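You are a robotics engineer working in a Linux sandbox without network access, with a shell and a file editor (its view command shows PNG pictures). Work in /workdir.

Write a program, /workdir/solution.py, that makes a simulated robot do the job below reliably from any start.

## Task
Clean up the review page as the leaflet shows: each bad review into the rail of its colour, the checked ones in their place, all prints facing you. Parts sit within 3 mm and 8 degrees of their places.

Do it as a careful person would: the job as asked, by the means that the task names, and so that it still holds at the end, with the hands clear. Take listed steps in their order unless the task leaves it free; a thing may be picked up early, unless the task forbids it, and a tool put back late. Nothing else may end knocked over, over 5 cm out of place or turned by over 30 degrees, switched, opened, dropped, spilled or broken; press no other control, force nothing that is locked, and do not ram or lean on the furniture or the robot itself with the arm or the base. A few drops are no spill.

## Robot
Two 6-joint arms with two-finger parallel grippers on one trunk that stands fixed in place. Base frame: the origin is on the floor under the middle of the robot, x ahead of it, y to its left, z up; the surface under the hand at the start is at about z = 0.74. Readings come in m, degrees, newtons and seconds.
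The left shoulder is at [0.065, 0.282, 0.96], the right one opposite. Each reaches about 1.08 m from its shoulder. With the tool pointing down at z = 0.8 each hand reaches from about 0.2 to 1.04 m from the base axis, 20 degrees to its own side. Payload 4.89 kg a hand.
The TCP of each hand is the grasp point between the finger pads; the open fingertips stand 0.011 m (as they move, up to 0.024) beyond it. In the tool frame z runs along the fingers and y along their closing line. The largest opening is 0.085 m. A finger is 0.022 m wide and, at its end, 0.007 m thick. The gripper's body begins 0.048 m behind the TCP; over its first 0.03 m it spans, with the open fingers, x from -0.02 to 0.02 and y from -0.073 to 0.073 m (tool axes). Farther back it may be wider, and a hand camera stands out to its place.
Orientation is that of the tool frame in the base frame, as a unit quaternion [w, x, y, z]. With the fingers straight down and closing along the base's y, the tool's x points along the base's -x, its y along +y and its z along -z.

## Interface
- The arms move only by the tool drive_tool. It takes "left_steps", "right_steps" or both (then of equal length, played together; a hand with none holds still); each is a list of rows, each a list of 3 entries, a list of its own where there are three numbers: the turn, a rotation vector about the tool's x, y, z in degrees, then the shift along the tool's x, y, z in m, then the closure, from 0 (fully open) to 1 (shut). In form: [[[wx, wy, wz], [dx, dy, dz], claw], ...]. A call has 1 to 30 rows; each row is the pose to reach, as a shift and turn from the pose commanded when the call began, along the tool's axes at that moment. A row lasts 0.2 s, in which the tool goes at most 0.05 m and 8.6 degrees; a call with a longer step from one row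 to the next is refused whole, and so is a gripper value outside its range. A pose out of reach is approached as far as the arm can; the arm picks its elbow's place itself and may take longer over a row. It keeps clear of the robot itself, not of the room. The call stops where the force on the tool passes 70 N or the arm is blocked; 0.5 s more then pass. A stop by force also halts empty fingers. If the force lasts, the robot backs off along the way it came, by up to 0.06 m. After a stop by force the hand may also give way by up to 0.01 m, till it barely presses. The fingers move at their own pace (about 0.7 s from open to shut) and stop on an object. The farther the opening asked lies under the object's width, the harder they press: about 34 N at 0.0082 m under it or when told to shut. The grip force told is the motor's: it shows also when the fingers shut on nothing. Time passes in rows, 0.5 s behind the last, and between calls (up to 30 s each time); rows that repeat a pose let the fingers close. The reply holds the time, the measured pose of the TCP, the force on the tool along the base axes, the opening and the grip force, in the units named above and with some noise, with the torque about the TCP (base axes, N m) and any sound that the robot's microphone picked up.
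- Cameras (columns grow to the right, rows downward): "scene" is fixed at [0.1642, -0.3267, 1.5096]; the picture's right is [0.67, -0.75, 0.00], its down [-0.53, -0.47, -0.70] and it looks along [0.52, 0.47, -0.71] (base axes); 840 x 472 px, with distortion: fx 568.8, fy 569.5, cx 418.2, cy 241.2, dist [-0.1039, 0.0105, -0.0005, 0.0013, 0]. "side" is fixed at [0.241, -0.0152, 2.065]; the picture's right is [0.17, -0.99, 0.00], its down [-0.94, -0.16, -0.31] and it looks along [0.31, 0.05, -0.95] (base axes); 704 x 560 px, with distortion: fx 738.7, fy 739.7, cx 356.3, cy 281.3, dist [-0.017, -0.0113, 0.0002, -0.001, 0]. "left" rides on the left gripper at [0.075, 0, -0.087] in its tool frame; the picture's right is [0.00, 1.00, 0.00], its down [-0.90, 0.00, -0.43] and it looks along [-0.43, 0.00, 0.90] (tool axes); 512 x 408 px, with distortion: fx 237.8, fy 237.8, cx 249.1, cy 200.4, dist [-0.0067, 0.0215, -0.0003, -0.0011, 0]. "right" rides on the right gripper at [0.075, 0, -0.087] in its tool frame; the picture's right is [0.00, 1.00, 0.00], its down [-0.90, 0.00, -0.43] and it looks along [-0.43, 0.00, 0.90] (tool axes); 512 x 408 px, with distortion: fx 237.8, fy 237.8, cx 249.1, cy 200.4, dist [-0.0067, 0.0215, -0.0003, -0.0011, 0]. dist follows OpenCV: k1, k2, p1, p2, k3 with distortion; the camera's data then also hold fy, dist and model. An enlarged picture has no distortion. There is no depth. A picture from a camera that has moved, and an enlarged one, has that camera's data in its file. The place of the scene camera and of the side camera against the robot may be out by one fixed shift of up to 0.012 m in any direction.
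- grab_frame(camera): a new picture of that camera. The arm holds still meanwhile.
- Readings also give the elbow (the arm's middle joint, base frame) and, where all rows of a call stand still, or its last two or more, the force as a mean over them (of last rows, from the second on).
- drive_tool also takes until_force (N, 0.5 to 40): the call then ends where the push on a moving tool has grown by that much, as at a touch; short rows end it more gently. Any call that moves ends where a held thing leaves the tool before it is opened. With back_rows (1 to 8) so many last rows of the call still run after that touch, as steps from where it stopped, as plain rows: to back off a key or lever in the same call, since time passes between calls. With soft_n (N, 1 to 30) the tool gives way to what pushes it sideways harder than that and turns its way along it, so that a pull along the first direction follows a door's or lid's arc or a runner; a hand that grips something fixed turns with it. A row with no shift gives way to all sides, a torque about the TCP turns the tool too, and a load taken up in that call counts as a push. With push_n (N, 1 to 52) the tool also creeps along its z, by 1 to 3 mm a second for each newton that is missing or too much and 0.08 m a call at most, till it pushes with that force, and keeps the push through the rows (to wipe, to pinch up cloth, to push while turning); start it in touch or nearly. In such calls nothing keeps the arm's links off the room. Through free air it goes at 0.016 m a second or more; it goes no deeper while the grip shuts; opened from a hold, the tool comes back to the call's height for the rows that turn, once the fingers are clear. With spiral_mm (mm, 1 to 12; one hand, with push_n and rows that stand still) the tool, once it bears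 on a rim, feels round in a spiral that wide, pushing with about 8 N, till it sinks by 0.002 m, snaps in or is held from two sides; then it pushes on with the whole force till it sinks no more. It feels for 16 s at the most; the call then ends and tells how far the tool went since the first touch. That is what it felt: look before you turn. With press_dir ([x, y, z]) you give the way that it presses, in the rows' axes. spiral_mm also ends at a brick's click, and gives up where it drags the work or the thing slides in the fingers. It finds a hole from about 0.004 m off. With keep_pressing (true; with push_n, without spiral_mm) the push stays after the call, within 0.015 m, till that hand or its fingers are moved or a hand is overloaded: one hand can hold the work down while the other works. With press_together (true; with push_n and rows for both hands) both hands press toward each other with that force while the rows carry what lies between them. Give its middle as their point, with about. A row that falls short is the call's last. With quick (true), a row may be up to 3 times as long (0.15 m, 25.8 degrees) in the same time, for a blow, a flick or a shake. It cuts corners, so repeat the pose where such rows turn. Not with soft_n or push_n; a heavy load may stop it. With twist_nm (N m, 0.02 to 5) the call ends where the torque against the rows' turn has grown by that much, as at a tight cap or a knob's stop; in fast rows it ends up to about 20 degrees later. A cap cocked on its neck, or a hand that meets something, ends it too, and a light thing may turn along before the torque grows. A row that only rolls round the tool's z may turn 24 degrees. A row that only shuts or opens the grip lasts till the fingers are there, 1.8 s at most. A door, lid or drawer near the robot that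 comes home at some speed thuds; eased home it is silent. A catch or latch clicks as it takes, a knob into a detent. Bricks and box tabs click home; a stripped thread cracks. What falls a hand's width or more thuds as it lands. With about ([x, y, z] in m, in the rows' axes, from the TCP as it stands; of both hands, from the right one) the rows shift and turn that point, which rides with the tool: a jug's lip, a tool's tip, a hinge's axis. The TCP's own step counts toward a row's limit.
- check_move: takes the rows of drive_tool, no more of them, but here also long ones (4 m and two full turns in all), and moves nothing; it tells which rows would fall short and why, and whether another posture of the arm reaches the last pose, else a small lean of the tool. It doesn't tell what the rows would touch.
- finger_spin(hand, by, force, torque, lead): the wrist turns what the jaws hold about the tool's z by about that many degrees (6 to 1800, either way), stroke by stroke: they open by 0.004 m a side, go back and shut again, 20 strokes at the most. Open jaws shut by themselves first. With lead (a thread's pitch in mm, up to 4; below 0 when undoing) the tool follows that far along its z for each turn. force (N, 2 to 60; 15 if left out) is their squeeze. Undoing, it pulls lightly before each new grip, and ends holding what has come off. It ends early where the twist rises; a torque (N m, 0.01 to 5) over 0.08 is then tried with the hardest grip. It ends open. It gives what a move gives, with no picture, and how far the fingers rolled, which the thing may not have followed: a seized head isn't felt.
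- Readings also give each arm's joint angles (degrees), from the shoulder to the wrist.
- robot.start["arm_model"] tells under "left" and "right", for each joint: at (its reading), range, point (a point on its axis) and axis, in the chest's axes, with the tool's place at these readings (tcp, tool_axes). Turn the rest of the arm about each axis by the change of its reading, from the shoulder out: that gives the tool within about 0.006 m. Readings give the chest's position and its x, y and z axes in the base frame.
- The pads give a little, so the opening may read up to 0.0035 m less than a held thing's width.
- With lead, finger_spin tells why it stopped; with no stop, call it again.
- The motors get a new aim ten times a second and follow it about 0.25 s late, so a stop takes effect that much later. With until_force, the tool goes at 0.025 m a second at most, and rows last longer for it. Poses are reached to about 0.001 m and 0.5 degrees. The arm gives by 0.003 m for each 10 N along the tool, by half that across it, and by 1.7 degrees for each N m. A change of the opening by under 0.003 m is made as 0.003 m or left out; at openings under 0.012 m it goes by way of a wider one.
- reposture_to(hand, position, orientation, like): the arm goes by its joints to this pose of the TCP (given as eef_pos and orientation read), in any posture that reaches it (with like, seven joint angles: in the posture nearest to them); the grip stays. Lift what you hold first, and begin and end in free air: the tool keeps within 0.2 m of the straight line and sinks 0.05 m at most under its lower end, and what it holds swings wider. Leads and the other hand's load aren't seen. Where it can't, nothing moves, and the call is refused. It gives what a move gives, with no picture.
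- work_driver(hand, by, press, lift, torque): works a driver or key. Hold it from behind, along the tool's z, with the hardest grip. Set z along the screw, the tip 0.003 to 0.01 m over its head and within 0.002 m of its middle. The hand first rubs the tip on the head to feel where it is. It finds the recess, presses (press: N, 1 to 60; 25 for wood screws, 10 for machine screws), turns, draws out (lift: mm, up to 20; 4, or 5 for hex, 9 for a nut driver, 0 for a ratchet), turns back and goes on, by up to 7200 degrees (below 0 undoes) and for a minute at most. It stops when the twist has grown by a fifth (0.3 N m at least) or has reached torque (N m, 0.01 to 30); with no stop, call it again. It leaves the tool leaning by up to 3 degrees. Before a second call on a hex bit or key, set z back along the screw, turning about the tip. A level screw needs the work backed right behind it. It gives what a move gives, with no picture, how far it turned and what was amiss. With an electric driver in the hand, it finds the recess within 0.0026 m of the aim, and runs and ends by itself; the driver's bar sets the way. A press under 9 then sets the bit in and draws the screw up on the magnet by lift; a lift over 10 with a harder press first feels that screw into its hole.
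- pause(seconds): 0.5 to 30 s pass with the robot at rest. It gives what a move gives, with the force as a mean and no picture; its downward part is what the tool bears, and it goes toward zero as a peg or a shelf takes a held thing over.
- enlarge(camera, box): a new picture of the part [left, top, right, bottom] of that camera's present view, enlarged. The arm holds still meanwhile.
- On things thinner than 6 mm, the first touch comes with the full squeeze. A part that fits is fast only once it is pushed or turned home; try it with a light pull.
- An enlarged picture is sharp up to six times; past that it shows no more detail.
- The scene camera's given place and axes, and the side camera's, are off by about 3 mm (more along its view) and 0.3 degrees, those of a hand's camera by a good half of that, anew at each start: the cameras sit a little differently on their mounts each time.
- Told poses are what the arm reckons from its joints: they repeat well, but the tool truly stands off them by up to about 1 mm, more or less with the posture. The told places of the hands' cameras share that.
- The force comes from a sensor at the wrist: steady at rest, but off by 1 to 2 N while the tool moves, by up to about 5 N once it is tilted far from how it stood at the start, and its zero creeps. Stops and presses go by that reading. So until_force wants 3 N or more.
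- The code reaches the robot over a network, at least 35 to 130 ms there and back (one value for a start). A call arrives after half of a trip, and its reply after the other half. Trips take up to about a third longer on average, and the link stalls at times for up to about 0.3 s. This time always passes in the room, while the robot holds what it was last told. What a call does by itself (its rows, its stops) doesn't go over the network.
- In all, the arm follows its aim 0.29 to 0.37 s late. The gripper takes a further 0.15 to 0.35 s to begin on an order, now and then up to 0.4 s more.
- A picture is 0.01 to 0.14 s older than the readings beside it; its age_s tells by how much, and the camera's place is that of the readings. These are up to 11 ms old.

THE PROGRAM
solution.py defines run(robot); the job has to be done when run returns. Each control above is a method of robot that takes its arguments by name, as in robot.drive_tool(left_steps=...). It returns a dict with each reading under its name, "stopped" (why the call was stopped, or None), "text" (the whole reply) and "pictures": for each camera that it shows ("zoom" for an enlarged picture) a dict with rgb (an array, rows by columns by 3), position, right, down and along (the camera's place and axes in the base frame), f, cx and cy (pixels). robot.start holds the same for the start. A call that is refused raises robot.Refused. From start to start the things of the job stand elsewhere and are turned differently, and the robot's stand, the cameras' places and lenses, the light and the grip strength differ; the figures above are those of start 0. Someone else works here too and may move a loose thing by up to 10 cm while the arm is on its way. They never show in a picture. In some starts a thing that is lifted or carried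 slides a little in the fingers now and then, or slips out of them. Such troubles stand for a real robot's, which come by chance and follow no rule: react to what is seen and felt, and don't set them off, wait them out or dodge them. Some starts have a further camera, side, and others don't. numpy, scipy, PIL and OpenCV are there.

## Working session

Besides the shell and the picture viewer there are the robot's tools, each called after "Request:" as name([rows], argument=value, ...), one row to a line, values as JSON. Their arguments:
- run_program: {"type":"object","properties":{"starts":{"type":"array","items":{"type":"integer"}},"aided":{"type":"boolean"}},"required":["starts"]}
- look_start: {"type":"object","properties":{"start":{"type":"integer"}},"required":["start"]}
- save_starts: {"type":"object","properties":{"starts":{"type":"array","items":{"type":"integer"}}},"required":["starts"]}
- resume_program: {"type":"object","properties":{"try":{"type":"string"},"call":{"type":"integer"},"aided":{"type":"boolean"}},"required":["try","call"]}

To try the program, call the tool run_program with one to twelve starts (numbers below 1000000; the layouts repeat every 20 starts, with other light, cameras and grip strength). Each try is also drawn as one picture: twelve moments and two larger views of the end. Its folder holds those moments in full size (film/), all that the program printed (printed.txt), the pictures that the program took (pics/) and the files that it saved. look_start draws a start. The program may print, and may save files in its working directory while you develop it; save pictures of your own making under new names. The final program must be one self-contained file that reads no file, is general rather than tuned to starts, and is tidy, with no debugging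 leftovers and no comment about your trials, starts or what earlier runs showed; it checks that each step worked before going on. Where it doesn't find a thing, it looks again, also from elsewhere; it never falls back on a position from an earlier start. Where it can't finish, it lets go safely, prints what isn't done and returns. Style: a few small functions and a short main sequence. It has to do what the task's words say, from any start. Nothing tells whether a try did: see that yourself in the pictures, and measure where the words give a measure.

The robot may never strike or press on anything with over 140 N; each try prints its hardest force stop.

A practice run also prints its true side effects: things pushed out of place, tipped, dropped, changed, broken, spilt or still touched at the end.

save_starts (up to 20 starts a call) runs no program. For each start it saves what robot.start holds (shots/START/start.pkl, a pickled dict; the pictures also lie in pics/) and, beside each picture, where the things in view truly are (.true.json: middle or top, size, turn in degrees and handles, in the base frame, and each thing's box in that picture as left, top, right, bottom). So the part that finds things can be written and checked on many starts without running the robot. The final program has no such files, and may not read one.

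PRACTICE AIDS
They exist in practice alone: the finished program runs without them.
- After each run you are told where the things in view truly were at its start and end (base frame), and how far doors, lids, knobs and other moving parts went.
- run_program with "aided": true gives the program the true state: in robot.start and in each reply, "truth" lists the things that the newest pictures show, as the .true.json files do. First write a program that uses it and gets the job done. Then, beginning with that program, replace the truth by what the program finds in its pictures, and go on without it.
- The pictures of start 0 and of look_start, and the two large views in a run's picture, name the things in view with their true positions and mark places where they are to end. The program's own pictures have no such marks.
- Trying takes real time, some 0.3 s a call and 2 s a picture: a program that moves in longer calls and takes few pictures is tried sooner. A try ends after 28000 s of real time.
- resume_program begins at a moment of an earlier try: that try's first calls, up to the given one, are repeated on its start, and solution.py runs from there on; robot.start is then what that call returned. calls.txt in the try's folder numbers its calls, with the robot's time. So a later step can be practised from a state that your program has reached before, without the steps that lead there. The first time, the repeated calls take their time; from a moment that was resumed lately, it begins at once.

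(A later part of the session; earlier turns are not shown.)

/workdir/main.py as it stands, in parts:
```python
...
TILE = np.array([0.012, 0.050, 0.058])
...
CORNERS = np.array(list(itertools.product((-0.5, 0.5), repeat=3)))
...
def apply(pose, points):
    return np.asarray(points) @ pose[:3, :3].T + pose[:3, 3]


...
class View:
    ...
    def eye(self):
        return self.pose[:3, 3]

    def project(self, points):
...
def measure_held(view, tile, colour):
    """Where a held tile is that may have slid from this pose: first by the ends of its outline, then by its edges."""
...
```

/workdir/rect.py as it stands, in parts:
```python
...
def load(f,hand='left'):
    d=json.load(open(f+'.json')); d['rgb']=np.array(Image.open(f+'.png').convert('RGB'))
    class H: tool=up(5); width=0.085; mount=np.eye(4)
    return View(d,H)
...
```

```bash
        w, x, y, z = reply[self.name + "_orientation"]
        self.tool = frame(reply[self.name + "_eef_pos"], Rotation.from_quat([x, y, z, w]).as_rotvec())
        self.aim = self.tool.copy()  # what the arm was last told, as far as that is known
        self.width = reply[self.name + "_width"]
        self.stopped = reply["stopped"] or ("out of reach" if "out of reach" in reply["text"] else None)

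    def steps(self, poses):
        rows = [[np.degrees(turn_of(step)).tolist(), step[:3, 3].tolist(), self.claw] for step in inv(self.aim) @ np.array(poses)]
        return {self.name + "_steps": rows}

    def drive(self, poses, **options):
        start = self.tool
        self.read(self.robot.drive_tool(**self.steps(poses), **options))
        if not self.stopped and "push_n" not in options and abs(self.tool - start).max() < 0.08:
            self.aim[:3, 3] = (self.tool[:3, 3] + poses[-1][:3, 3]) / 2

    def move(self, *goals, pace=0.035, **options):
        path = straight_path(self.aim, goals, pace) + ([] if options else [goals[-1]])
        for first in range(0, len(path), 20):
            self.drive(path[first:first + 20], **options)
            if self.stopped:
                break
        return not self.stopped

    def travel(self, goal, opening=None):
        self.claw = self.claw if opening is None else 1 - opening / OPENING
        if not self.move(*overhead(self.tool, goal)):
            raise Trouble(f"the {self.name} arm's move ended early: {self.stopped}")

    def reaches(self, *goals):
        """Whether the arm can travel to these poses in turn, with a little to spare."""
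        corners = [self.tool]
        for goal in goals:
            corners += [*overhead(corners[-1], goal), frame((0.01, 0, 0)) @ goal]
        path = straight_path(self.tool, corners[1:], 0.1)
        poses = [path[k] for k in np.linspace(0, len(path) - 1, min(len(path), 30)).round().astype(int)]
        return "fall short" not in self.robot.check_move(**self.steps(poses))["text"]

    def grip(self, opening):
        self.claw = 1 - opening / OPENING
        self.drive([self.aim] * 2)

    def holds(self):
        return self.claw == 1 and self.width > 0.006

    def look(self, box=None):
        if box is None:
            return View(self.robot.grab_frame(camera=self.name)["pictures"][self.name], self)
        return View(self.robot.enlarge(camera=self.name, box=box)["pictures"]["zoom"], self)

    def park(self):
        self.travel(tool_at((0.48, 0.56 * self.side, 1.08), 0))


class Desk:
    """The two hands, of which one works while the other keeps away, and what is known of the things."""

    def __init__(self, robot):
        self.hand, self.idle = Hand(robot, "left", 1), Hand(robot, "right", -1)
        self.page, self.holder = Rack("page", PAGE_PLATE, PAGE_RAILS), Rack("holder", HOLDER_PLATE, HOLDER_RAILS)
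        self.slots = self.page.slots + self.holder.slots
        self.stocked = self.page.slots[7:] + self.holder.slots
        for slot in self.stocked:
            slot.colour = "unread"
        self.last_seen = None  # where a tile last left a hand

    def swap(self):
        self.hand.park()
        self.hand, self.idle = self.idle, self.hand

    def hands(self):
        """The working hand; then, if asked for, the other one in its stead."""
        yield self.hand
        self.swap()
        yield self.hand

    def hand_for(self, *goals):
        for hand in self.hands():
            if hand.reaches(*goals):
                return hand
        raise Trouble("neither arm reaches there")

    def solids(self):
        table = frame((0.7, 0, TABLE_Z - 0.05)), (2, 2, 0.1), None
        leaflet = self.page.pose @ frame((0.17, 0.05, 0.113)) @ spin(20, axis=1), (0.1, 0.6, 0.3), None
        return [table, leaflet, *self.page.solids(self.page.pose), *self.holder.solids(self.holder.pose)]

    def misses(self, colour):
        """Whether a tile of this colour sits in no slot."""
        return sum(slot.colour == colour for slot in self.slots) < sum(slot.due == colour for slot in self.slots)


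# ---------------------------------------------------------------- finding the racks and reading the tiles

def find_rack(desk, rack):
    """Search for a rack from where the hand is, then from places high above the table."""
    hand = desk.hand
    known = [] if rack is desk.page else desk.page.solids(desk.page.pose)
    for place in (None, (0.6, 0.18 * hand.side, 1.05), (0.62, 0.0, 1.1), (0.62, 0.35 * hand.side, 1.1), (0.6, -0.15 * hand.side, 1.05)):
        if place:
            hand.travel(tool_at(place, 0), OPENING)
        elif hand.tool[2, 3] < TRAVEL_Z + 0.03:
            continue
        view = hand.look()
        fits = [fit_rack(rack, guess, view, (0.01, 0.006, 0.003, 0.002), known) for guess in rack_guesses(view, rack.patches(), known)]
        pose, support = max(fits, key=lambda fit: fit[1])
        print("find", rack.name, pose[:3, 3].round(4), round(heading(pose), 1), np.round([f[1] for f in fits], 2))  # DEV
        if support > 0.45:
            rack.pose = pose
            return
    raise Trouble(f"the {rack.name} can't be found")


def calibrate(hand, page):
    """Measure the page, and how the camera sits on the hand, from three sides."""
    guess, edges, views = page.pose, page.edges(), []
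    for yaw, height in ((-90, 0.19), (0, 0.23), (90, 0.18)):
        hand.travel(guess @ tool_at((-0.05, 0.065 + 0.095 * hand.side, height), yaw))
        views += [hand.look(), hand.look(MIDDLE_BOX)]

    def model(values):
        hand.mount = frame(values[4:7], values[7:])
        page.pose = guess @ frame(values[:3], (0, 0, values[3]))
        return apply(page.pose, edges), page.solids(page.pose)

    spread = [0.01, 0.01, 0.001, 0.05] + 3 * [0.002] + 3 * [0.004]
    values, support = fit_edges(model, spread, views, (0.006, 0.004, 0.002, 0.001, 0.001))
    model(values)
    print("calibrate", hand.name, page.pose[:3, 3].round(4), (values * 1000).round(2), round(support, 2))  # DEV
    if support < 0.5:
        raise Trouble("the page isn't where it seemed to be")


def relocate(rack, view, hidden_by=()):
    """Measure a rack anew in a close view. False if it isn't where it was."""
    pose, support = fit_rack(rack, rack.pose, view, (0.004, 0.002, 0.001), hidden_by)
    print("  relocate", rack.name, ((inv(rack.pose) @ pose)[:2, 3] * 1000).round(2), round(heading(pose), 2), round(support, 2))  # DEV
    if support > 0.55:
        rack.pose = pose
    return support > 0.55


def approach(desk, slot, offset, opening):
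    """Bring a hand to this pose in the slot's frame, and see from there that the rack is still in its place."""
    for _ in range(3):
        hand = desk.hand_for(slot.pose @ offset)
        hand.travel(slot.pose @ offset, opening)
        view = hand.look()
        if relocate(slot.rack, view) or slot.rack is desk.page:
            return view
        find_rack(desk, slot.rack)
    raise Trouble(f"the {slot.rack.name} doesn't show where it should")


def read_slot(desk, slot):
    """Note the colour and the facing of the tile in a slot."""
    approach(desk, slot, FRONT_VIEW, OPENING)
    view = desk.hand.look(FACE_BOX)
    slot.colour, slot.reversed = colour_of(view, slot.pose), print_contrast(view, slot.pose) < PRINTED
    print("read", slot.rack.name, slot.seat[:2, 3].round(3), slot.colour, round(print_contrast(view, slot.pose), 3))  # DEV
    return view


def survey(desk):
    """Find both racks, calibrate both cameras and read all tiles."""
    desk.idle.park()
    find_rack(desk, desk.page)
    calibrate(desk.hand, desk.page)
    desk.swap()
    calibrate(desk.hand, desk.page)
    find_rack(desk, desk.holder)
    for slot in desk.stocked[::-1]:
        read_slot(desk, slot)
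    desk.swap()


# ---------------------------------------------------------------- taking and leaving a tile

def take(hand, tile, grip, width):
    """Grip a tile across this width, with the tool at grip in the tile's frame, and lift it."""
    hand.travel(tile @ grip @ up(-0.04), width + SPARE)
    if not hand.move(tile @ grip, until_force=6, pace=0.008):
        raise Trouble("the fingers met something on their way round the tile")
    hand.grip(0)
    hand.held = inv(hand.tool) @ tile
    if abs(hand.width - width) > 0.005:
        hand.grip(min(width + SPARE, OPENING))
        raise Trouble("the fingers didn't close on the tile")
    hand.move(up(0.025) @ hand.tool, pace=0.008)


def release(desk):
    hand = desk.hand
    desk.last_seen = hand.tool[:3, 3]
    hand.grip(min(hand.width + SPARE, OPENING))
    hand.move(hand.tool @ up(-0.045), pace=0.015)


def take_from(desk, source, slot):
    """Take the tile out of the source; False if the holder has moved so that this arm's choice no longer stands."""
    flip, hand = spin(180 * source.reversed), desk.hand
    view = approach(desk, source, flip @ HOVER, TILE[0] + SPARE)
    desk.last_seen = source.pose[:3, 3]
    if colour_of(view, source.pose) != slot.due:
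        source.colour = None
        raise Trouble(f"the {slot.due} tile has left its slot")
    take(desk.hand, source.pose @ flip, GRIP, TILE[0])
    source.colour = None


def insert(desk, slot):
    """Measure the held tile beside its slot, push it in and let go."""
    hand = desk.hand
    for attempt in range(4):
        beside = frame((-0.034, 0, 0)) @ slot.pose @ GRIP
        hand.travel(up(TRAVEL_Z - beside[2, 3]) @ beside)
        if not hand.holds():
            raise Trouble("the tile has left the fingers")
        hand.held = inv(hand.tool) @ measure_held(hand.look(HELD_BOX), hand.tool @ hand.held, slot.due)
        hand.travel(slot.pose @ up(SLOT[2] + 0.018) @ inv(hand.held))
        relocate(slot.rack, hand.look(), [(hand.tool @ hand.held, TILE + 0.002, None)])
        goal = slot.pose @ inv(hand.held)
        if hand.move(up(SLOT[2] + 0.004) @ goal, until_force=5, pace=0.004):
            print("  over", ((inv(slot.pose) @ hand.tool @ hand.held)[:3, 3] * 1000).round(2))  # DEV
            hand.move(up(-0.003) @ goal, until_force=5, pace=0.003)
        print("  pushed", ((inv(slot.pose) @ hand.tool @ hand.held)[:3, 3] * 1000).round(2))  # DEV
        if attempt >= 2 and hand.holds() and hand.tool[2, 3] > goal[2, 3] + SLOT[2] / 2:
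            hand.drive([hand.tool] * 3, push_n=8, spiral_mm=2.5)
            print("  spiral", ((inv(slot.pose) @ hand.tool @ hand.held)[:3, 3] * 1000).round(2))  # DEV
        if hand.holds() and hand.tool[2, 3] < goal[2, 3] + SLOT[2] / 2:
            return release(desk)
        hand.move(up(0.02) @ hand.tool, pace=0.008)
    raise Trouble(f"the {slot.due} tile doesn't go into its slot")


def check_seated(desk, slot):
    """See that the tile sits down in its slot with the print to the front."""
    slot.colour = slot.due
    view = read_slot(desk, slot)
    above = apply(slot.pose, grid(TILE[0] / 2, np.linspace(-0.022, 0.022, 15), TILE[2] / 2 + np.array([0.003, 0.004, 0.005])))
    print("  above", view.shows(slot.due, above).mean().round(2))  # DEV
    if not slot.done or view.shows(slot.due, above).mean() > 0.35:
        slot.colour = None
        raise Trouble(f"the {slot.due} tile doesn't sit right")


# ---------------------------------------------------------------- a tile that lies loose

def find_loose(desk, colour):
    """Search for a tile of this colour outside the slots. Gives the poses that it may have."""
    places = [] if desk.last_seen is None else [desk.last_seen]
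    places += [*apply(desk.page.pose, [(-0.06, 0, 0), (-0.06, 0.24, 0)]), desk.holder.pose[:3, 3]]
    for (x, y, _), yaw in itertools.product(places, (90, -90)):
        over = tool_at((x - 0.02, y, TRAVEL_Z + 0.04), yaw)
        desk.hand_for(over).travel(over, OPENING)
        for spot in stray_spots(desk.hand.look(), colour, desk):
            views, solids = look_round(desk, spot), desk.solids()
            tile, share = fit_outline(views, colour, spot, solids)
            rough = tile  # DEV
            tile, support = fit_tile(tile, 3 * [0.004] + 3 * [0.1], views, (0.004, 0.002, 0.001, 0.001), solids)
            print("  loose", colour, spot.round(3), tile[:3, 3].round(4), tile[:3, :3].T.round(2).tolist(), round(share, 2), round(support, 2), ((inv(rough) @ tile)[:3, 3] * 1000).round(1), np.degrees(turn_of(inv(rough) @ tile)).round(1))  # DEV
            if share > 0.4 and support > 0.4:
                desk.last_seen = tile[:3, 3]
                return ways_round(views, tile, solids)
    raise Trouble(f"a {colour} tile can't be found")


def look_round(desk, spot):
    """Enlarged views of a spot from the left, the front and the right."""
    views = []
    for yaw, back in ((90, 0.08), (0, 0.08), (-90, 0.08)):
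        pose = tool_at((*spot[:2], TRAVEL_Z), yaw) @ frame((back, 0, 0))
        hand = desk.hand_for(pose)
        hand.travel(pose, OPENING)
        column, row = hand.look().project(spot).round()
        views.append(hand.look([int(column - 85), int(row - 68), int(column + 85), int(row + 68)]))
    return views


def fits_there(tool, width, solids):
    return (tilt(tool) < MOST_TILT and abs(heading(tool)) < MOST_HEADING
            and min(clearance(hand_solids(tool @ up(-back), width), solids) for back in (0, 0.04)) > 0.0015)


def grips_on(tile, solids):
    """The ways to grip a tile where it lies, each as deep as there is room: grip, width, share of a pad that bears."""
    for width, across in zip(TILE, (spin(90), np.eye(4), spin(90, axis=0))):
        pad = grid(np.linspace(-0.01, 0.01, 11), 0, fingertip(width) - np.linspace(0.001, 0.037, 19))
        for angle, roll in itertools.product(range(0, 360, 15), (0, 180)):
            grips = (across @ spin(angle, axis=1) @ spin(roll) @ up(-depth) for depth in np.arange(0.004, 0.04, 0.002))
            grip = next((grip for grip in grips if fits_there(tile @ grip, width, solids)), None)
            bearing = 0 if grip is None else (abs(apply(grip, pad)) < TILE / 2).all(axis=-1).mean()
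            if bearing > (0.25 if width == TILE[0] else 0.08):
                yield grip, width, bearing


def stands(desk, grip, width):
    """The ways to stand a tile so held on the page, those that leave least to do first: cost, pose of the tool."""
    ways, solids = [], desk.solids()
    for quarters, yaw, (rank, spot) in itertools.product((0, 1, -1, 2), range(-150, 181, 30), enumerate(FREE_SPOTS)):
        tile = desk.page.pose @ frame(spot) @ up(TILE[1 if quarters % 2 else 2] / 2) @ spin(yaw) @ spin(90 * quarters, axis=0)
        awkward = abs(yaw) > 90 or yaw > 30  # its print would be out of sight, or the usual hold out of the wrist's range
        ways.append((100 * abs(quarters) + 60 * awkward + abs(yaw) / 30 + rank + max(tilt(tile @ grip) - 40, 0), tile @ grip))
    return (way for way in sorted(ways, key=lambda way: way[0]) if fits_there(way[1], width, solids))


def stand_down(desk):
    """Stand the held tile on a free spot of the page, as nearly upright as its hold allows."""
    hand = desk.hand
    ways = itertools.islice(stands(desk, inv(hand.held), hand.width), 20)
    goal = next((tool for _, tool in ways if hand.reaches(tool)), None)
    if goal is None:
        raise Trouble("there is no place to put the tile down")
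    print("  stand", goal[:3, 3].round(3), round(heading(goal)), round(tilt(goal)))  # DEV
    hand.travel(up(0.025) @ goal)
    hand.move(up(-0.006) @ goal, until_force=4, pace=0.003)
    print("  stood", ((hand.tool - goal)[:3, 3] * 1000).round(1), hand.width)  # DEV
    release(desk)


def take_to_turn(desk, tiles):
    """Take a loose tile in the hold from which it can be stood down best."""
    plans, solids = [], desk.solids()
    for tile in tiles:
        for grip, width, bearing in grips_on(tile, solids):
            for cost, stand in itertools.islice(stands(desk, grip, width), 2):
                plans.append((cost + max(tilt(tile @ grip) - 40, 0) - 40 * bearing, tile, grip, width, stand))
    print("  plans", len(plans))  # DEV
    for hand in desk.hands():
        for cost, tile, grip, width, stand in sorted(plans, key=lambda plan: plan[0])[:30]:
            if hand.reaches(tile @ grip, stand):
                print("  turn", round(cost), width, round(heading(tile @ grip)), round(tilt(tile @ grip)), grip[:3, 3].round(3))  # DEV
                return take(hand, tile, grip, width)
    raise Trouble("the loose tile can't be gripped where it lies")


def recover(desk, slot):
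    """Bring a loose tile one step nearer to its slot."""
    tiles = find_loose(desk, slot.due)
    if len(tiles) == 1 and abs(tiles[0] - slot.pose)[:3, 3].max() < 0.002 and abs(tiles[0] - slot.pose).max() < 0.07:
        slot.colour, slot.reversed = slot.due, False
        return
    if len(tiles) == 1 and fits_there(tiles[0] @ GRIP, TILE[0], desk.solids()):
        for hand in desk.hands():
            if hand.reaches(tiles[0] @ GRIP, slot.pose @ HOVER):
                take(hand, tiles[0], GRIP, TILE[0])
                insert(desk, slot)
                return check_seated(desk, slot)
    take_to_turn(desk, tiles)
    stand_down(desk)


# ---------------------------------------------------------------- the job

def transfer(desk, sources, slot):
    """Bring one of the tiles in the sources to the slot, or at least to where the other arm can take it."""
    for hand in desk.hands():
        for source in sources:
            if hand.reaches(source.pose @ spin(180 * source.reversed) @ HOVER, slot.pose @ HOVER):
                return deliver(desk, source, slot)
    deliver(desk, sources[0], slot)


def deliver(desk, source, slot):
    print("move", slot.due, desk.hand.name, source.rack.name, source.seat[:2, 3], source.reversed)  # DEV
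    take_from(desk, source, slot)
    if not desk.hand.reaches(slot.pose @ HOVER):
        return stand_down(desk)
    insert(desk, slot)
    check_seated(desk, slot)


def let_go(desk):
    """Free the working hand after a trouble and raise it."""
    hand = desk.hand
    if hand.holds():
        stand_down(desk)
    elif hand.claw == 1:
        desk.last_seen = hand.tool[:3, 3]
    hand.move(up(max(TRAVEL_Z - hand.tool[2, 3], 0)) @ hand.tool)


def fill(desk, slot):
    """Get a tile of the right colour into a slot, trying again after each trouble."""
    for attempt in range(TRIES):
        sources = [other for other in desk.slots if other.colour == slot.due and not other.done]
        if slot.done or (slot.colour and slot not in sources):
            return
        try:
            if not sources or (desk.misses(slot.due) and attempt < TRIES - 2):
                recover(desk, slot)
            else:
                transfer(desk, [slot] if slot.colour else sources, slot)
        except Trouble as trouble:
            print("Trouble:", trouble)
            let_go(desk)


def run(robot):
    desk = Desk(robot)
    try:
        survey(desk)
        for slot in desk.page.slots:
            fill(desk, slot)
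        desk.hand.park()
    except (Trouble, robot.Refused) as trouble:
        print("Given up:", trouble)
    undone = [slot.due for slot in desk.page.slots if not slot.done]
    print("Not done: places for tiles in " + ", ".join(undone) if undone else "Done: all tiles sit in their places.")
EOF
cat > devtail.py <<'EOF'


import pickle as _pickle, time as _time, io as _io, contextlib as _cl, traceback as _tb
_run = run
_DROP = globals().get('_DROP', 0)      # chance of a staged drop per carry
_MOVE = globals().get('_MOVE', 0)      # chance of a staged error in the holder's believed place
class _Spy:
    def __init__(s, robot):
        s._r = robot; s.start = robot.start; s.Refused = robot.Refused
        s.log = [('start', {}, s._strip(robot.start))]; s.last = robot.start
        s.rng = np.random.default_rng(int(abs(robot.start['left_eef_pos'][0]) * 1e4 + robot.start['pictures']['left']['rgb'].sum()) + globals().get('_SEED', 0)); s.cool = 0
    def _strip(s, r):
        d = {k: v for k, v in r.items() if k != 'pictures'}
        d['pictures'] = {c: {k: v for k, v in p.items() if k != 'rgb'} for c, p in (r.get('pictures') or {}).items()}
        return d
    def _call(s, n, kw):
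        if n == 'drive_tool' and _DROP and len(kw) == 1:
            key = next(iter(kw)); rows = kw[key]; h = key[:-6]
            far = [k for k, row in enumerate(rows) if np.hypot(*row[1][:2]) > 0.01]
            if rows[0][2] == 1 and s.last[h + '_width'] > 0.006 and len(far) > 3 and s.cool <= 0 and s.rng.random() < _DROP:
                k = int(s.rng.choice(far)); s.cool = 1
                more = [[r[0], r[1], 1.0 if j < k - 1 else max(1 - s.last[h + '_width'] / 0.085 - 0.1, 0)] for j, r in enumerate(rows[:k + 3])]
                s._r.drive_tool(**{key: more})
                r = dict(s._r.drive_tool(**{key: [[[0, 0, 0], [0, 0, 0], 1.0]] * 2})); r['stopped'] = 'staged drop'
                return r
        return getattr(s._r, n)(**kw)
    def __getattr__(s, n):
        def f(**kw):
            r = s._call(n, kw)
            if 'left_width' in r: s.last = r
            s.log.append((n, kw, s._strip(r)))
            for line in r.get('text', '').split('\n'):
                if 'heard' in line: print('   ## call', len(s.log) - 1, line)
            if r.get('stopped') and 'changed by as much' not in r['stopped'] and 'sank and bears' not in r['stopped']: print('   ## call', len(s.log) - 1, r['stopped'])
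            if r.get('pictures'): print('      pic', len(s.log) - 1)
            return r
        return f
def run(robot):
    spy = _Spy(robot); t0 = _time.process_time(); buf = _io.StringIO()
    g = globals(); fill0, tf0 = g['fill'], g['take_from']
    def fill1(desk, slot):
        spy.cool = 0; return fill0(desk, slot)
    def tf1(desk, source, *a):
        if _MOVE and source.rack is desk.holder and spy.rng.random() < _MOVE:
            d = spy.rng.uniform(-1, 1, 2) * 0.075
            if spy.rng.random() < 0.4: d = np.array([[0.068, 0], [-0.068, 0], [0, 0.062], [0, -0.062], [0.068, 0.031], [-0.068, 0.031]][spy.rng.integers(6)])
            print('staged move', d.round(3)); desk.holder.pose = desk.holder.pose @ frame((*d, 0))
        return tf0(desk, source, *a)
    g['fill'], g['take_from'] = fill1, tf1
    try:
        with _cl.redirect_stdout(buf):
            try: _run(spy)
            except Exception: print('CRASH', _tb.format_exc())
    finally:
        g['fill'], g['take_from'] = fill0, tf0
        _pickle.dump(spy.log, open('log.pkl', 'wb')); out = buf.getvalue().replace('np.float64', '').replace('np.int64', ''); open('out.txt', 'w').write(out)
        L = out.split('\n')
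        print('troubles', sum(l.startswith('Trouble') for l in L), 'staged', out.count('## call') and out.count('staged drop'), 'pushes', out.count('pushed'), 'cpu', round(_time.process_time() - t0), '|', ' | '.join(l[:100] for l in L if l.startswith(('Given', 'Not done', 'Done', 'CRASH'))))
EOF
cat > build.sh <<'EOF'
#!/bin/bash
# usage: build.sh [drop chance] [move chance] [seed]
cd /workdir; { cat main.py; echo "_DROP = ${1:-0}; _MOVE = ${2:-0}; _SEED = ${3:-0}"; cat devtail.py; } > solution.py
EOF
chmod +x build.sh; ./build.sh; python -c "import solution"
```

```text
(no output)
```

Request:
run_program(starts=[4,9], aided=true)

```text
start 4: the program ran to its end; ended at 618 s after 468 calls; force stops 0; side effects: none; picture: runs/013_start4/film.png
truly, at the start (base frame, m): fake review tile middle [0.675, 0.221, 0.789], turned -90.0 degrees; spam tile middle [0.675, 0.159, 0.789], turned -90.0 degrees; complaint tile middle [0.675, 0.097, 0.789], turned -90.0 degrees; spam tile middle [0.75, 0.252, 0.811], turned -90.0 degrees; complaint tile middle [0.75, 0.19, 0.811], turned -90.0 degrees; fake review tile middle [0.75, 0.128, 0.811], turned -90.0 degrees; spam tile middle [0.75, 0.066, 0.811], turned -90.0 degrees; five-star tile middle [0.666, -0.066, 0.781], turned -95.0 degrees; four-star tile middle [0.661, -0.128, 0.781], turned -95.0 degrees; four-star tile middle [0.734, -0.072, 0.781], turned 85.0 degrees; five-star tile middle [0.729, -0.134, 0.781], turned -95.0 degrees; five-star tile middle [0.805, -0.047, 0.781], turned -95.0 degrees; four-star tile middle [0.799, -0.109, 0.781], turned -95.0 degrees; five-star tile middle [0.794, -0.171, 0.781], turned 85.0 degrees; tile holder middle [0.732, -0.103, 0.754], turned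 -95.0 degrees; dusting brush middle [0.805, 0.655, 0.797], turned -90.0 degrees
truly, at the end (base frame, m): fake review tile middle [0.705, 0.367, 0.799], turned -90.0 degrees; spam tile middle [0.773, 0.336, 0.815], turned -90.0 degrees; complaint tile middle [0.637, 0.367, 0.783], turned -90.0 degrees; spam tile middle [0.773, 0.46, 0.815], turned -90.0 degrees; complaint tile middle [0.637, 0.429, 0.783], turned -90.0 degrees; fake review tile middle [0.705, 0.429, 0.799], turned -90.0 degrees; spam tile middle [0.773, 0.398, 0.815], turned -90.0 degrees; five-star tile middle [0.75, 0.252, 0.811], turned -90.0 degrees; four-star tile middle [0.675, 0.221, 0.789], turned -90.0 degrees; four-star tile middle [0.675, 0.159, 0.789], turned -90.0 degrees; five-star tile middle [0.75, 0.19, 0.811], turned -90.0 degrees; five-star tile middle [0.75, 0.128, 0.811], turned -90.0 degrees; four-star tile middle [0.675, 0.097, 0.789], turned -90.0 degrees; five-star tile middle [0.75, 0.066, 0.811], turned -90.0 degrees; face plate middle [0.663, -0.535, 0.764], turned -90.0 degrees; plate rest middle [0.705, -0.535, 0.747], turned -90.0 degrees
troubles 0 staged 0 pushes 18 cpu 23 | Done: all tiles sit in their places.

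start 9: the program ran to its end; ended at 604 s after 466 calls; force stops 0; side effects: none; picture: runs/013_start9/film.png
truly, at the start (base frame, m): fake review tile middle [0.575, 0.071, 0.789], turned -90.0 degrees; spam tile middle [0.575, 0.009, 0.789], turned -90.0 degrees; complaint tile middle [0.575, -0.053, 0.789], turned -90.0 degrees; spam tile middle [0.65, 0.102, 0.811], turned -90.0 degrees; complaint tile middle [0.65, 0.04, 0.811], turned -90.0 degrees; fake review tile middle [0.65, -0.022, 0.811], turned -90.0 degrees; spam tile middle [0.65, -0.084, 0.811], turned -90.0 degrees; five-star tile middle [0.529, -0.22, 0.781], turned -88.0 degrees; four-star tile middle [0.531, -0.282, 0.781], turned -88.0 degrees; four-star tile middle [0.597, -0.218, 0.781], turned 92.0 degrees; five-star tile middle [0.599, -0.28, 0.781], turned -88.0 degrees; five-star tile middle [0.664, -0.185, 0.781], turned -88.0 degrees; four-star tile middle [0.666, -0.247, 0.781], turned -88.0 degrees; five-star tile middle [0.668, -0.309, 0.781], turned 92.0 degrees; tile holder middle [0.598, -0.249, 0.754], turned -88.0 degrees; leaflet middle [0.829, 0.005, 0.873], turned -92.0 degrees
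truly, at the end (base frame, m): fake review tile middle [0.604, 0.217, 0.799], turned -90.0 degrees; spam tile middle [0.673, 0.186, 0.815], turned -90.0 degrees; complaint tile middle [0.537, 0.217, 0.783], turned -90.0 degrees; spam tile middle [0.673, 0.31, 0.815], turned -91.0 degrees; complaint tile middle [0.537, 0.279, 0.783], turned -89.0 degrees; fake review tile middle [0.605, 0.279, 0.799], turned -90.0 degrees; spam tile middle [0.673, 0.248, 0.815], turned -90.0 degrees; five-star tile middle [0.65, 0.102, 0.811], turned -90.0 degrees; four-star tile middle [0.575, 0.072, 0.789], turned -90.0 degrees; four-star tile middle [0.575, 0.009, 0.789], turned -90.0 degrees; five-star tile middle [0.65, 0.04, 0.811], turned -90.0 degrees; five-star tile middle [0.65, -0.022, 0.811], turned -90.0 degrees; four-star tile middle [0.575, -0.053, 0.789], turned -90.0 degrees; five-star tile middle [0.65, -0.084, 0.811], turned -90.0 degrees; caddy middle [0.52, 0.57, 0.757], turned -90.0 degrees; face plate middle [0.563, -0.685, 0.764], turned -90.0 degrees
troubles 0 staged 0 pushes 26 cpu 19 | Done: all tiles sit in their places.
```

```bash
cd /workdir && grep -v "pic " runs/013_start9/out.txt | head -230; grep -v "pic " runs/013_start4/out.txt | grep -E "move|find|above|Trouble|calib"
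```

```text
find page [0.6512 0.0088 0.74  ] 0.1 [0.55 0.16 0.18 0.15 0.16 0.38 0.43 0.15]
calibrate left [0.6517 0.0099 0.7394] [ 0.49  1.01 -0.56  0.99  0.53  0.69 -0.9   0.02  0.53 -0.51] 0.84
calibrate right [0.6504 0.011  0.7401] [-1.25  1.13  0.63  0.17  0.16  0.04  1.06 -0.35 -1.27 -1.6 ] 0.81
find holder [ 0.5988 -0.2481  0.74  ] 2.2 [0.68 0.69 0.71 0.68 0.18 0.17 0.42 0.5 ]
  relocate holder [-0.12  0.05] 2.23 0.87
read holder [ 0.068 -0.062] green 0.047
  relocate holder [-0.15  0.26] 2.22 0.89
read holder [0.068 0.   ] yellow 0.878
  relocate holder [0.26 0.09] 2.16 0.88
read holder [0.068 0.062] green 1.603
  relocate holder [ 0.02 -0.26] 2.22 0.79
read holder [ 0.    -0.031] green 1.75
  relocate holder [0.22 0.65] 2.18 0.8
read holder [0.    0.031] yellow 0.039
  relocate holder [ 0.08 -0.23] 2.25 0.61
read holder [-0.068 -0.031] yellow 0.807
  relocate holder [ 0.77 -0.08] 2.14 0.68
read holder [-0.068  0.031] green 1.327
  relocate page [0.39 0.26] 0.19 0.74
read page [-0.075 -0.062] blue 0.944
  relocate page [ 0.22 -0.19] 0.24 0.75
read page [-0.075  0.   ] red 0.818
  relocate page [0.38 0.27] 0.18 0.66
read page [-0.075  0.062] orange 0.627
  relocate page [-1.07 -0.56] 0.13 0.76
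read page [ 0.    -0.093] red 0.931
  relocate page [0.33 0.11] 0.21 0.78
read page [ 0.    -0.031] orange 0.698
  relocate page [ 0.08 -0.14] 0.19 0.83
read page [0.    0.031] blue 1.02
  relocate page [-0.04  0.09] 0.17 0.84
read page [0.    0.093] red 0.875
move red left page [0.    0.093] False
  relocate page [ 0.25 -1.17] 0.17 0.69
  held [ 0.  1. -2.] 0.99 [ 0.7  1.1 -1.9] [-0.4 -0.   0. ] 1.0
  relocate page [1.1  0.02] 0.26 0.87
  over [ 0.42 -0.31 19.96]
  pushed [ 0.32  0.29 12.06]
  held [0.  0.5 0. ] 0.98 [-0.1  0.6 -0. ] [-0.1 -0.   0. ] 1.0
  relocate page [-0.03 -0.04] 0.27 0.86
  over [ 0.35 -0.06 19.62]
  pushed [ 0.88  0.87 12.52]
  held [ 0.   0.  -0.5] 0.98 [-0.5 -0.3  0.1] [-0. -0. -0.] 1.0
  relocate page [ 0.18 -0.2 ] 0.28 0.85
  over [-0.39  0.04 20.19]
  pushed [-0.08  0.64 12.49]
  spiral [ 0.03  1.42 -1.81]
  relocate page [-0.8   0.41] 0.13 0.85
read page [0.023 0.301] red 1.014
  above 0.0
move red left page [ 0.    -0.093] False
  relocate page [-0.73 -0.28] 0.14 0.76
  held [ 0.  1. -2.] 0.99 [ 0.6  1.3 -1.8] [-0.6  0.1 -0. ] 0.96
  relocate page [ 0.82 -0.02] 0.18 0.86
  over [ 0.52  0.75 20.33]
  pushed [ 0.05  0.84 -1.46]
  relocate page [-0.1   0.28] 0.13 0.76
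read page [0.023 0.239] red 1.044
  above 0.0
move red left page [-0.075  0.   ] False
  relocate page [-0.47 -0.34] 0.14 0.73
  held [ 0.   1.5 -2.5] 0.98 [ 0.8  0.7 -1.4] [-0.6  0.1  0. ] 0.96
  relocate page [ 0.39 -0.18] 0.12 0.83
  over [ 0.18  0.05 20.3 ]
  pushed [ 0.48  0.25 -1.2 ]
  relocate page [-0.01  0.29] 0.19 0.73
read page [0.023 0.177] red 1.015
  above 0.0
move orange left page [ 0.    -0.031] False
  relocate page [-0.32 -0.09] 0.17 0.75
  held [ 0.   1.  -1.5] 0.97 [ 0.5  1.  -1.6] [-0.4  0.  -0. ] 1.0
  relocate page [ 0.13 -0.16] 0.08 0.83
  over [ 0.   -0.73 20.3 ]
  pushed [ 0.44  0.85 12.41]
  held [ 0.   0.5 -0.5] 0.99 [ 0.  -0.3  0.4] [-0.2 -0.  -0. ] 1.0
  relocate page [0.11 0.26] 0.09 0.85
  over [-0.68  0.24 20.71]
  pushed [ 0.27  0.55 -0.79]
  relocate page [0.5  0.47] 0.22 0.7
read page [-0.045  0.27 ] orange 0.857
  above 0.0
move orange left page [-0.075  0.062] False
  relocate page [-0.76 -0.4 ] 0.18 0.75
  held [ 0.   1.5 -2. ] 0.97 [ 0.5  1.5 -1.7] [-0.4  0.   0. ] 1.0
  relocate page [ 0.3  -0.17] 0.14 0.79
  over [ 0.41 -0.21 19.76]
  pushed [-0.24  1.09 -1.74]
  relocate page [0.17 0.43] 0.26 0.73
read page [-0.045  0.208] orange 0.785
  above 0.0
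move blue left page [0.    0.031] False
  relocate page [-0.52 -0.78] 0.17 0.67
  held [ 0.  2. -3.] 0.99 [ 0.5  1.3 -1.8] [-0.4  0.   0. ] 1.0
  relocate page [0.87 0.86] 0.16 0.9
  over [ 0.39  0.24 20.07]
  pushed [-0.07  0.34 12.07]
  held [ 0.  1. -1.] 0.99 [0.2 0.  0.3] [-0.4 -0.  -0. ] 1.0
  relocate page [-0.06 -0.36] 0.15 0.83
  over [ 0.34 -0.15 20.28]
  pushed [ 0.34  0.15 12.98]
  held [ 0.   1.5 -1.5] 1.0 [-0.1  0.2  0.1] [-0.3 -0.   0. ] 0.96
  relocate page [-0.23 -0.03] 0.16 0.89
  over [-0.04 -0.39 19.77]
  pushed [ 0.27  0.41 12.67]
  spiral [-0.09  1.67 -1.64]
  relocate page [0.47 0.42] 0.38 0.62
read page [-0.113  0.27 ] blue 1.042
  above 0.0
move blue left page [-0.075 -0.062] False
  relocate page [-1.37 -0.22] 0.19 0.86
  held [ 0.   1.5 -1.5] 0.98 [ 1.1  0.9 -0.4] [-0.1 -0.   0.1] 0.96
  relocate page [1.33 0.16] 0.25 0.84
  over [-0.39  0.11 20.23]
  pushed [-0.49  0.41 -0.37]
  relocate page [0.32 0.25] 0.43 0.61
read page [-0.113  0.208] blue 1.007
  above 0.0
move green left holder [-0.068  0.031] False
  relocate holder [-1.32 -1.28] 2.13 0.8
  held [ 0.   3.  -3.5] 0.98 [ 0.5  1.6 -1.5] [-0.2 -0.   0.1] 1.0
  relocate page [-1.34 -0.8 ] 0.1 0.66
  over [-0.38  0.08 19.7 ]
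  pushed [-0.13  0.64 12.61]
  held [ 0.   1.  -1.5] 0.98 [-0.2 -0.  -0.5] [ 0.  -0.   0.1] 1.0
  relocate page [0.11 0.07] 0.06 0.75
  over [-1.000e-02 -5.900e-01  2.006e+01]
  pushed [ 0.    0.91 -1.94]
  relocate page [-0.23  0.12] 0.16 0.65
read page [0.    0.093] green 1.1
  above 0.0
move green left holder [ 0.    -0.031] False
  relocate holder [-0.01 -0.25] 2.13 0.69
  held [ 0.   2.5 -5.5] 0.98 [ 0.2  1.8 -4.3] [-0.4 -0.   0.1] 1.0
  relocate page [ 0.34 -0.01] 0.21 0.73
  over [-0.35 -0.11 19.76]
  pushed [-0.44  0.39 12.36]
  held [ 0.  1. -1.] 0.97 [ 0.2  0.2 -0.3] [0. 0. 0.] 1.0
  relocate page [-0.25 -0.22] 0.15 0.79
  over [ 0.45 -0.11 20.43]
  pushed [ 0.48  1.03 11.83]
  held [ 0.   0.5 -0.5] 1.0 [-0.1 -0.5  0.6] [-0.1 -0.   0.1] 1.0
  relocate page [-0.03 -0.06] 0.23 0.74
  over [-0.16  0.07 20.04]
  pushed [ 0.21  0.57 -1.16]
  relocate page [0.23 0.03] 0.16 0.68
read page [0.    0.031] green 1.195
  above 0.0
move green left holder [0.068 0.062] False
  relocate holder [ 0.57 -0.11] 2.15 0.89
  held [ 0.   2.  -2.5] 0.97 [ 0.8  0.9 -1.7] [ 0.6 -0.   0.1] 0.96
  relocate page [-0.15  0.3 ] 0.15 0.7
  over [-0.69 -1.24 19.86]
  pushed [ 0.39  0.19 12.06]
  held [ 0.  1. -1.] 0.98 [ 0.2  0.2 -0. ] [-0.1 -0.   0.1] 0.96
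  relocate page [-0.01  0.16] 0.14 0.76
  over [ 0.35 -0.13 20.15]
  pushed [ 0.53  0.49 -1.35]
  relocate page [-0.05 -0.28] 0.12 0.73
read page [ 0.    -0.031] green 1.142
  above 0.0
move green right holder [ 0.068 -0.062] True
  relocate holder [-0.43  1.15] 2.12 0.8
  held [ 0.  3. -1.] 0.98 [-0.   2.6 -0.6] [-0.5  0.1 -0.1] 1.0
  relocate page [-1.1  1.3] 0.26 0.83
  over [-0.74  0.23 19.77]
  pushed [ 0.16  0.23 -0.53]
  relocate page [ 0.79 -0.09] 0.1 0.85
read page [ 0.    -0.093] green 1.263
  above 0.0
move yellow right holder [-0.068 -0.031] False
  relocate holder [0.08 0.02] 2.45 0.75
  held [ 0.  2. -1.] 1.0 [ 0.1  1.9 -0.7] [-0.5  0.   0. ] 1.0
  relocate page [-0.19 -0.29] 0.11 0.89
  over [-0.63  0.28 20.34]
  pushed [-0.11  0.99  2.33]
  relocate page [1.01 0.37] 0.21 0.62
read page [-0.075  0.062] yellow 0.789
  above 0.07
move yellow right holder [0.    0.031] True
  relocate holder [0.75 0.35] 2.11 0.83
  held [ 0.   2.5 -3.5] 0.99 [ 0.4  2.1 -2.9] [-0.2 -0.2  0.1] 1.0
  relocate page [-1.15 -0.21] 0.17 0.93
  over [ 0.43  0.3  20.26]
  pushed [ 0.02  0.65 13.54]
  held [ 0.   0.5 -1. ] 0.99 [ 0.   0.2 -0.2] [-0.3 -0.1  0.1] 0.96
  relocate page [ 0.26 -0.22] 0.07 0.91
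  over [ 0.56 -0.29 20.06]
  pushed [ 0.46  0.87 12.86]
  held [ 0.   0.5 -0.5] 0.97 [-0.3 -0.2  0.2] [-0.1 -0.1  0. ] 1.0
  relocate page [0.02 0.22] 0.19 0.87
  over [ 0.22 -0.35 20.32]
  pushed [-0.5   0.47 -0.36]
  relocate page [0.49 0.54] 0.28 0.62
read page [-0.075  0.   ] yellow 0.772
  above 0.07
move yellow right holder [0.068 0.   ] False
  relocate holder [-0.54 -0.69] 2.21 0.85
  held [ 0.   1.5 -9.5] 0.99 [-0.3  0.8 -7.2] [-0.5 -0.2  0. ] 0.97
  relocate page [-0.81 -0.46] 0.26 0.92
  over [ 0.43  0.31 19.84]
  pushed [ 0.29  0.28 15.64]
  held [ 0.   1.5 -2.5] 1.0 [ 0.2  0.6 -0.2] [-0.2 -0.1  0. ] 0.97
  relocate page [ 0.06 -0.03] 0.25 0.9
  over [-0.85 -0.08 19.55]
  pushed [0.1  0.71 0.75]
  relocate page [0.97 0.23] 0.22 0.61
read page [-0.075 -0.062] yellow 0.774
  above 0.02
Done: all tiles sit in their places.
find page [0.748  0.1584 0.74  ] -0.0 [0.57 0.14 0.19 0.11 0.14 0.36 0.11 0.13]
calibrate left [0.75   0.1589 0.7396] [ 1.98  0.47 -0.38  1.02  1.33  2.31 -0.12  3.07 -1.24 -0.92] 0.86
calibrate right [0.7507 0.1592 0.7391] [ 0.67  0.25 -0.52 -0.93  0.97  0.56 -1.88 -1.03  0.61 -0.24] 0.85
find holder [ 0.7319 -0.1035  0.74  ] -4.8 [0.52 0.54 0.51 0.18 0.14 0.53 0.2  0.34]
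move red left page [0.    0.093] False
  above 0.0
move red left page [ 0.    -0.093] False
  above 0.0
move red left page [-0.075  0.   ] False
  above 0.0
move orange left page [ 0.    -0.031] False
  above 0.0
move orange left page [-0.075  0.062] False
  above 0.0
move blue left page [0.    0.031] False
  above 0.0
move blue left page [-0.075 -0.062] False
  above 0.0
move green left holder [-0.068  0.031] False
  above 0.0
move green left holder [ 0.    -0.031] False
  above 0.0
move green left holder [0.068 0.062] False
  above 0.0
move green right holder [ 0.068 -0.062] True
  above 0.0
move yellow right holder [-0.068 -0.031] False
  above 0.03
move yellow right holder [0.    0.031] True
  above 0.0
move yellow right holder [0.068 0.   ] False
  above 0.0
```

```bash
cd /workdir && cat > replay.py <<'EOF'
import pickle, glob, os, sys, numpy as np
from PIL import Image
class End(BaseException): pass
class Fake:
    class Refused(Exception): pass
    def __init__(s, run):
        s.L = pickle.load(open(run + '/log.pkl', 'rb')); s.i = 0
        files = sorted(f for f in glob.glob(run + '/pics/*.png') if not os.path.basename(f).startswith('000_'))
        files.sort(key=lambda f: int(os.path.basename(f).split('_')[0]))
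        s.files = dict(zip([i for i, (n, kw, r) in enumerate(s.L) if i and r['pictures']], files))
        s.start = s.L[0][2]
        for c, p in s.start['pictures'].items(): p['rgb'] = np.array(Image.open(f'{run}/pics/000_{c}.png').convert('RGB'))
    def get(s, i):
        r = dict(s.L[i][2])
        if i in s.files: r['pictures'] = {c: dict(p, rgb=np.array(Image.open(s.files[i]).convert('RGB'))) for c, p in r['pictures'].items()}
        return r
    def __getattr__(s, n):
        def f(**kw):
            if s.i + 1 >= len(s.L): raise End('log over')
            if s.L[s.i + 1][0] != n:
                if n == 'drive_tool': return next(s.get(j) for j in range(s.i, -1, -1) if 'left_width' in s.L[j][2])
                j = s.i + 1
                while j < len(s.L) and s.L[j][0] == 'drive_tool': j += 1
                if j >= len(s.L) or s.L[j][0] != n: raise End(f'diverged at {s.i} {n}')
                s.i = j - 1
            s.i += 1
            return s.get(s.i)
        return f
if __name__ == '__main__':
    import main
    try: main.run(Fake(sys.argv[1]))
    except End as e: print(e)
EOF
cat > grab.py <<'EOF'
"""Replay runs and keep the inputs of measure_held."""
import main, replay, pickle, sys, io, contextlib, copy, numpy as np
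out=[]
for run in sys.argv[2:]:
    F=replay.Fake(run); mh=main.measure_held; tk=main.take; state={}
    def take(*a): state['first']=True; return tk(*a)
    def spy(view,tile,colour):
        v=copy.copy(view); v.hand=type('H',(),{})(); mount=view.hand.mount.copy(); v.told=view.told@mount; v.hand=None
        t=min(F.L[F.i][2].get('truth') or [None],key=lambda t:t and np.linalg.norm(np.array(t['centre'])-tile[:3,3]))
        out.append(dict(run=run,i=F.i,view=v,tile=tile,colour=colour,first=state.pop('first',False),truth=t,hand=view.hand.name)); return mh(view,tile,colour)
    main.measure_held=spy; main.take=take
    with contextlib.redirect_stdout(io.StringIO()):
        try: main.run(F)
        except replay.End as e: print(e,file=sys.stderr)
    main.measure_held=mh; main.take=tk
pickle.dump(out,open(sys.argv[1],'wb')); print(len(out))
EOF
time python grab.py /tmp/held.pkl runs/013_*
cat > t_held.py <<'EOF'
import main,pickle,numpy as np,sys
from main import *
class H: mount=np.eye(4)
D=pickle.load(open('/tmp/held.pkl','rb'))
for d in D: d['view'].hand=H
ims=[]
for d in D[:40:5]:
    v=d['view']; im=cv2.resize(v.rgb.astype(np.uint8)[60:410,190:300],None,fx=2,fy=2,interpolation=cv2.INTER_CUBIC)
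    for p in v.project(apply(d['tile'],CORNERS*TILE)): cv2.circle(im,tuple(((p-(190,60)+0.5)*2-0.5).round().astype(int)),1,(0,255,255),-1)
    ims.append(im)
cv2.imwrite('/tmp/m.png',np.hstack(ims)[...,::-1])
EOF
python t_held.py
```

```text
44
real	0m45.650s
user	0m42.346s
sys	0m1.360s
```

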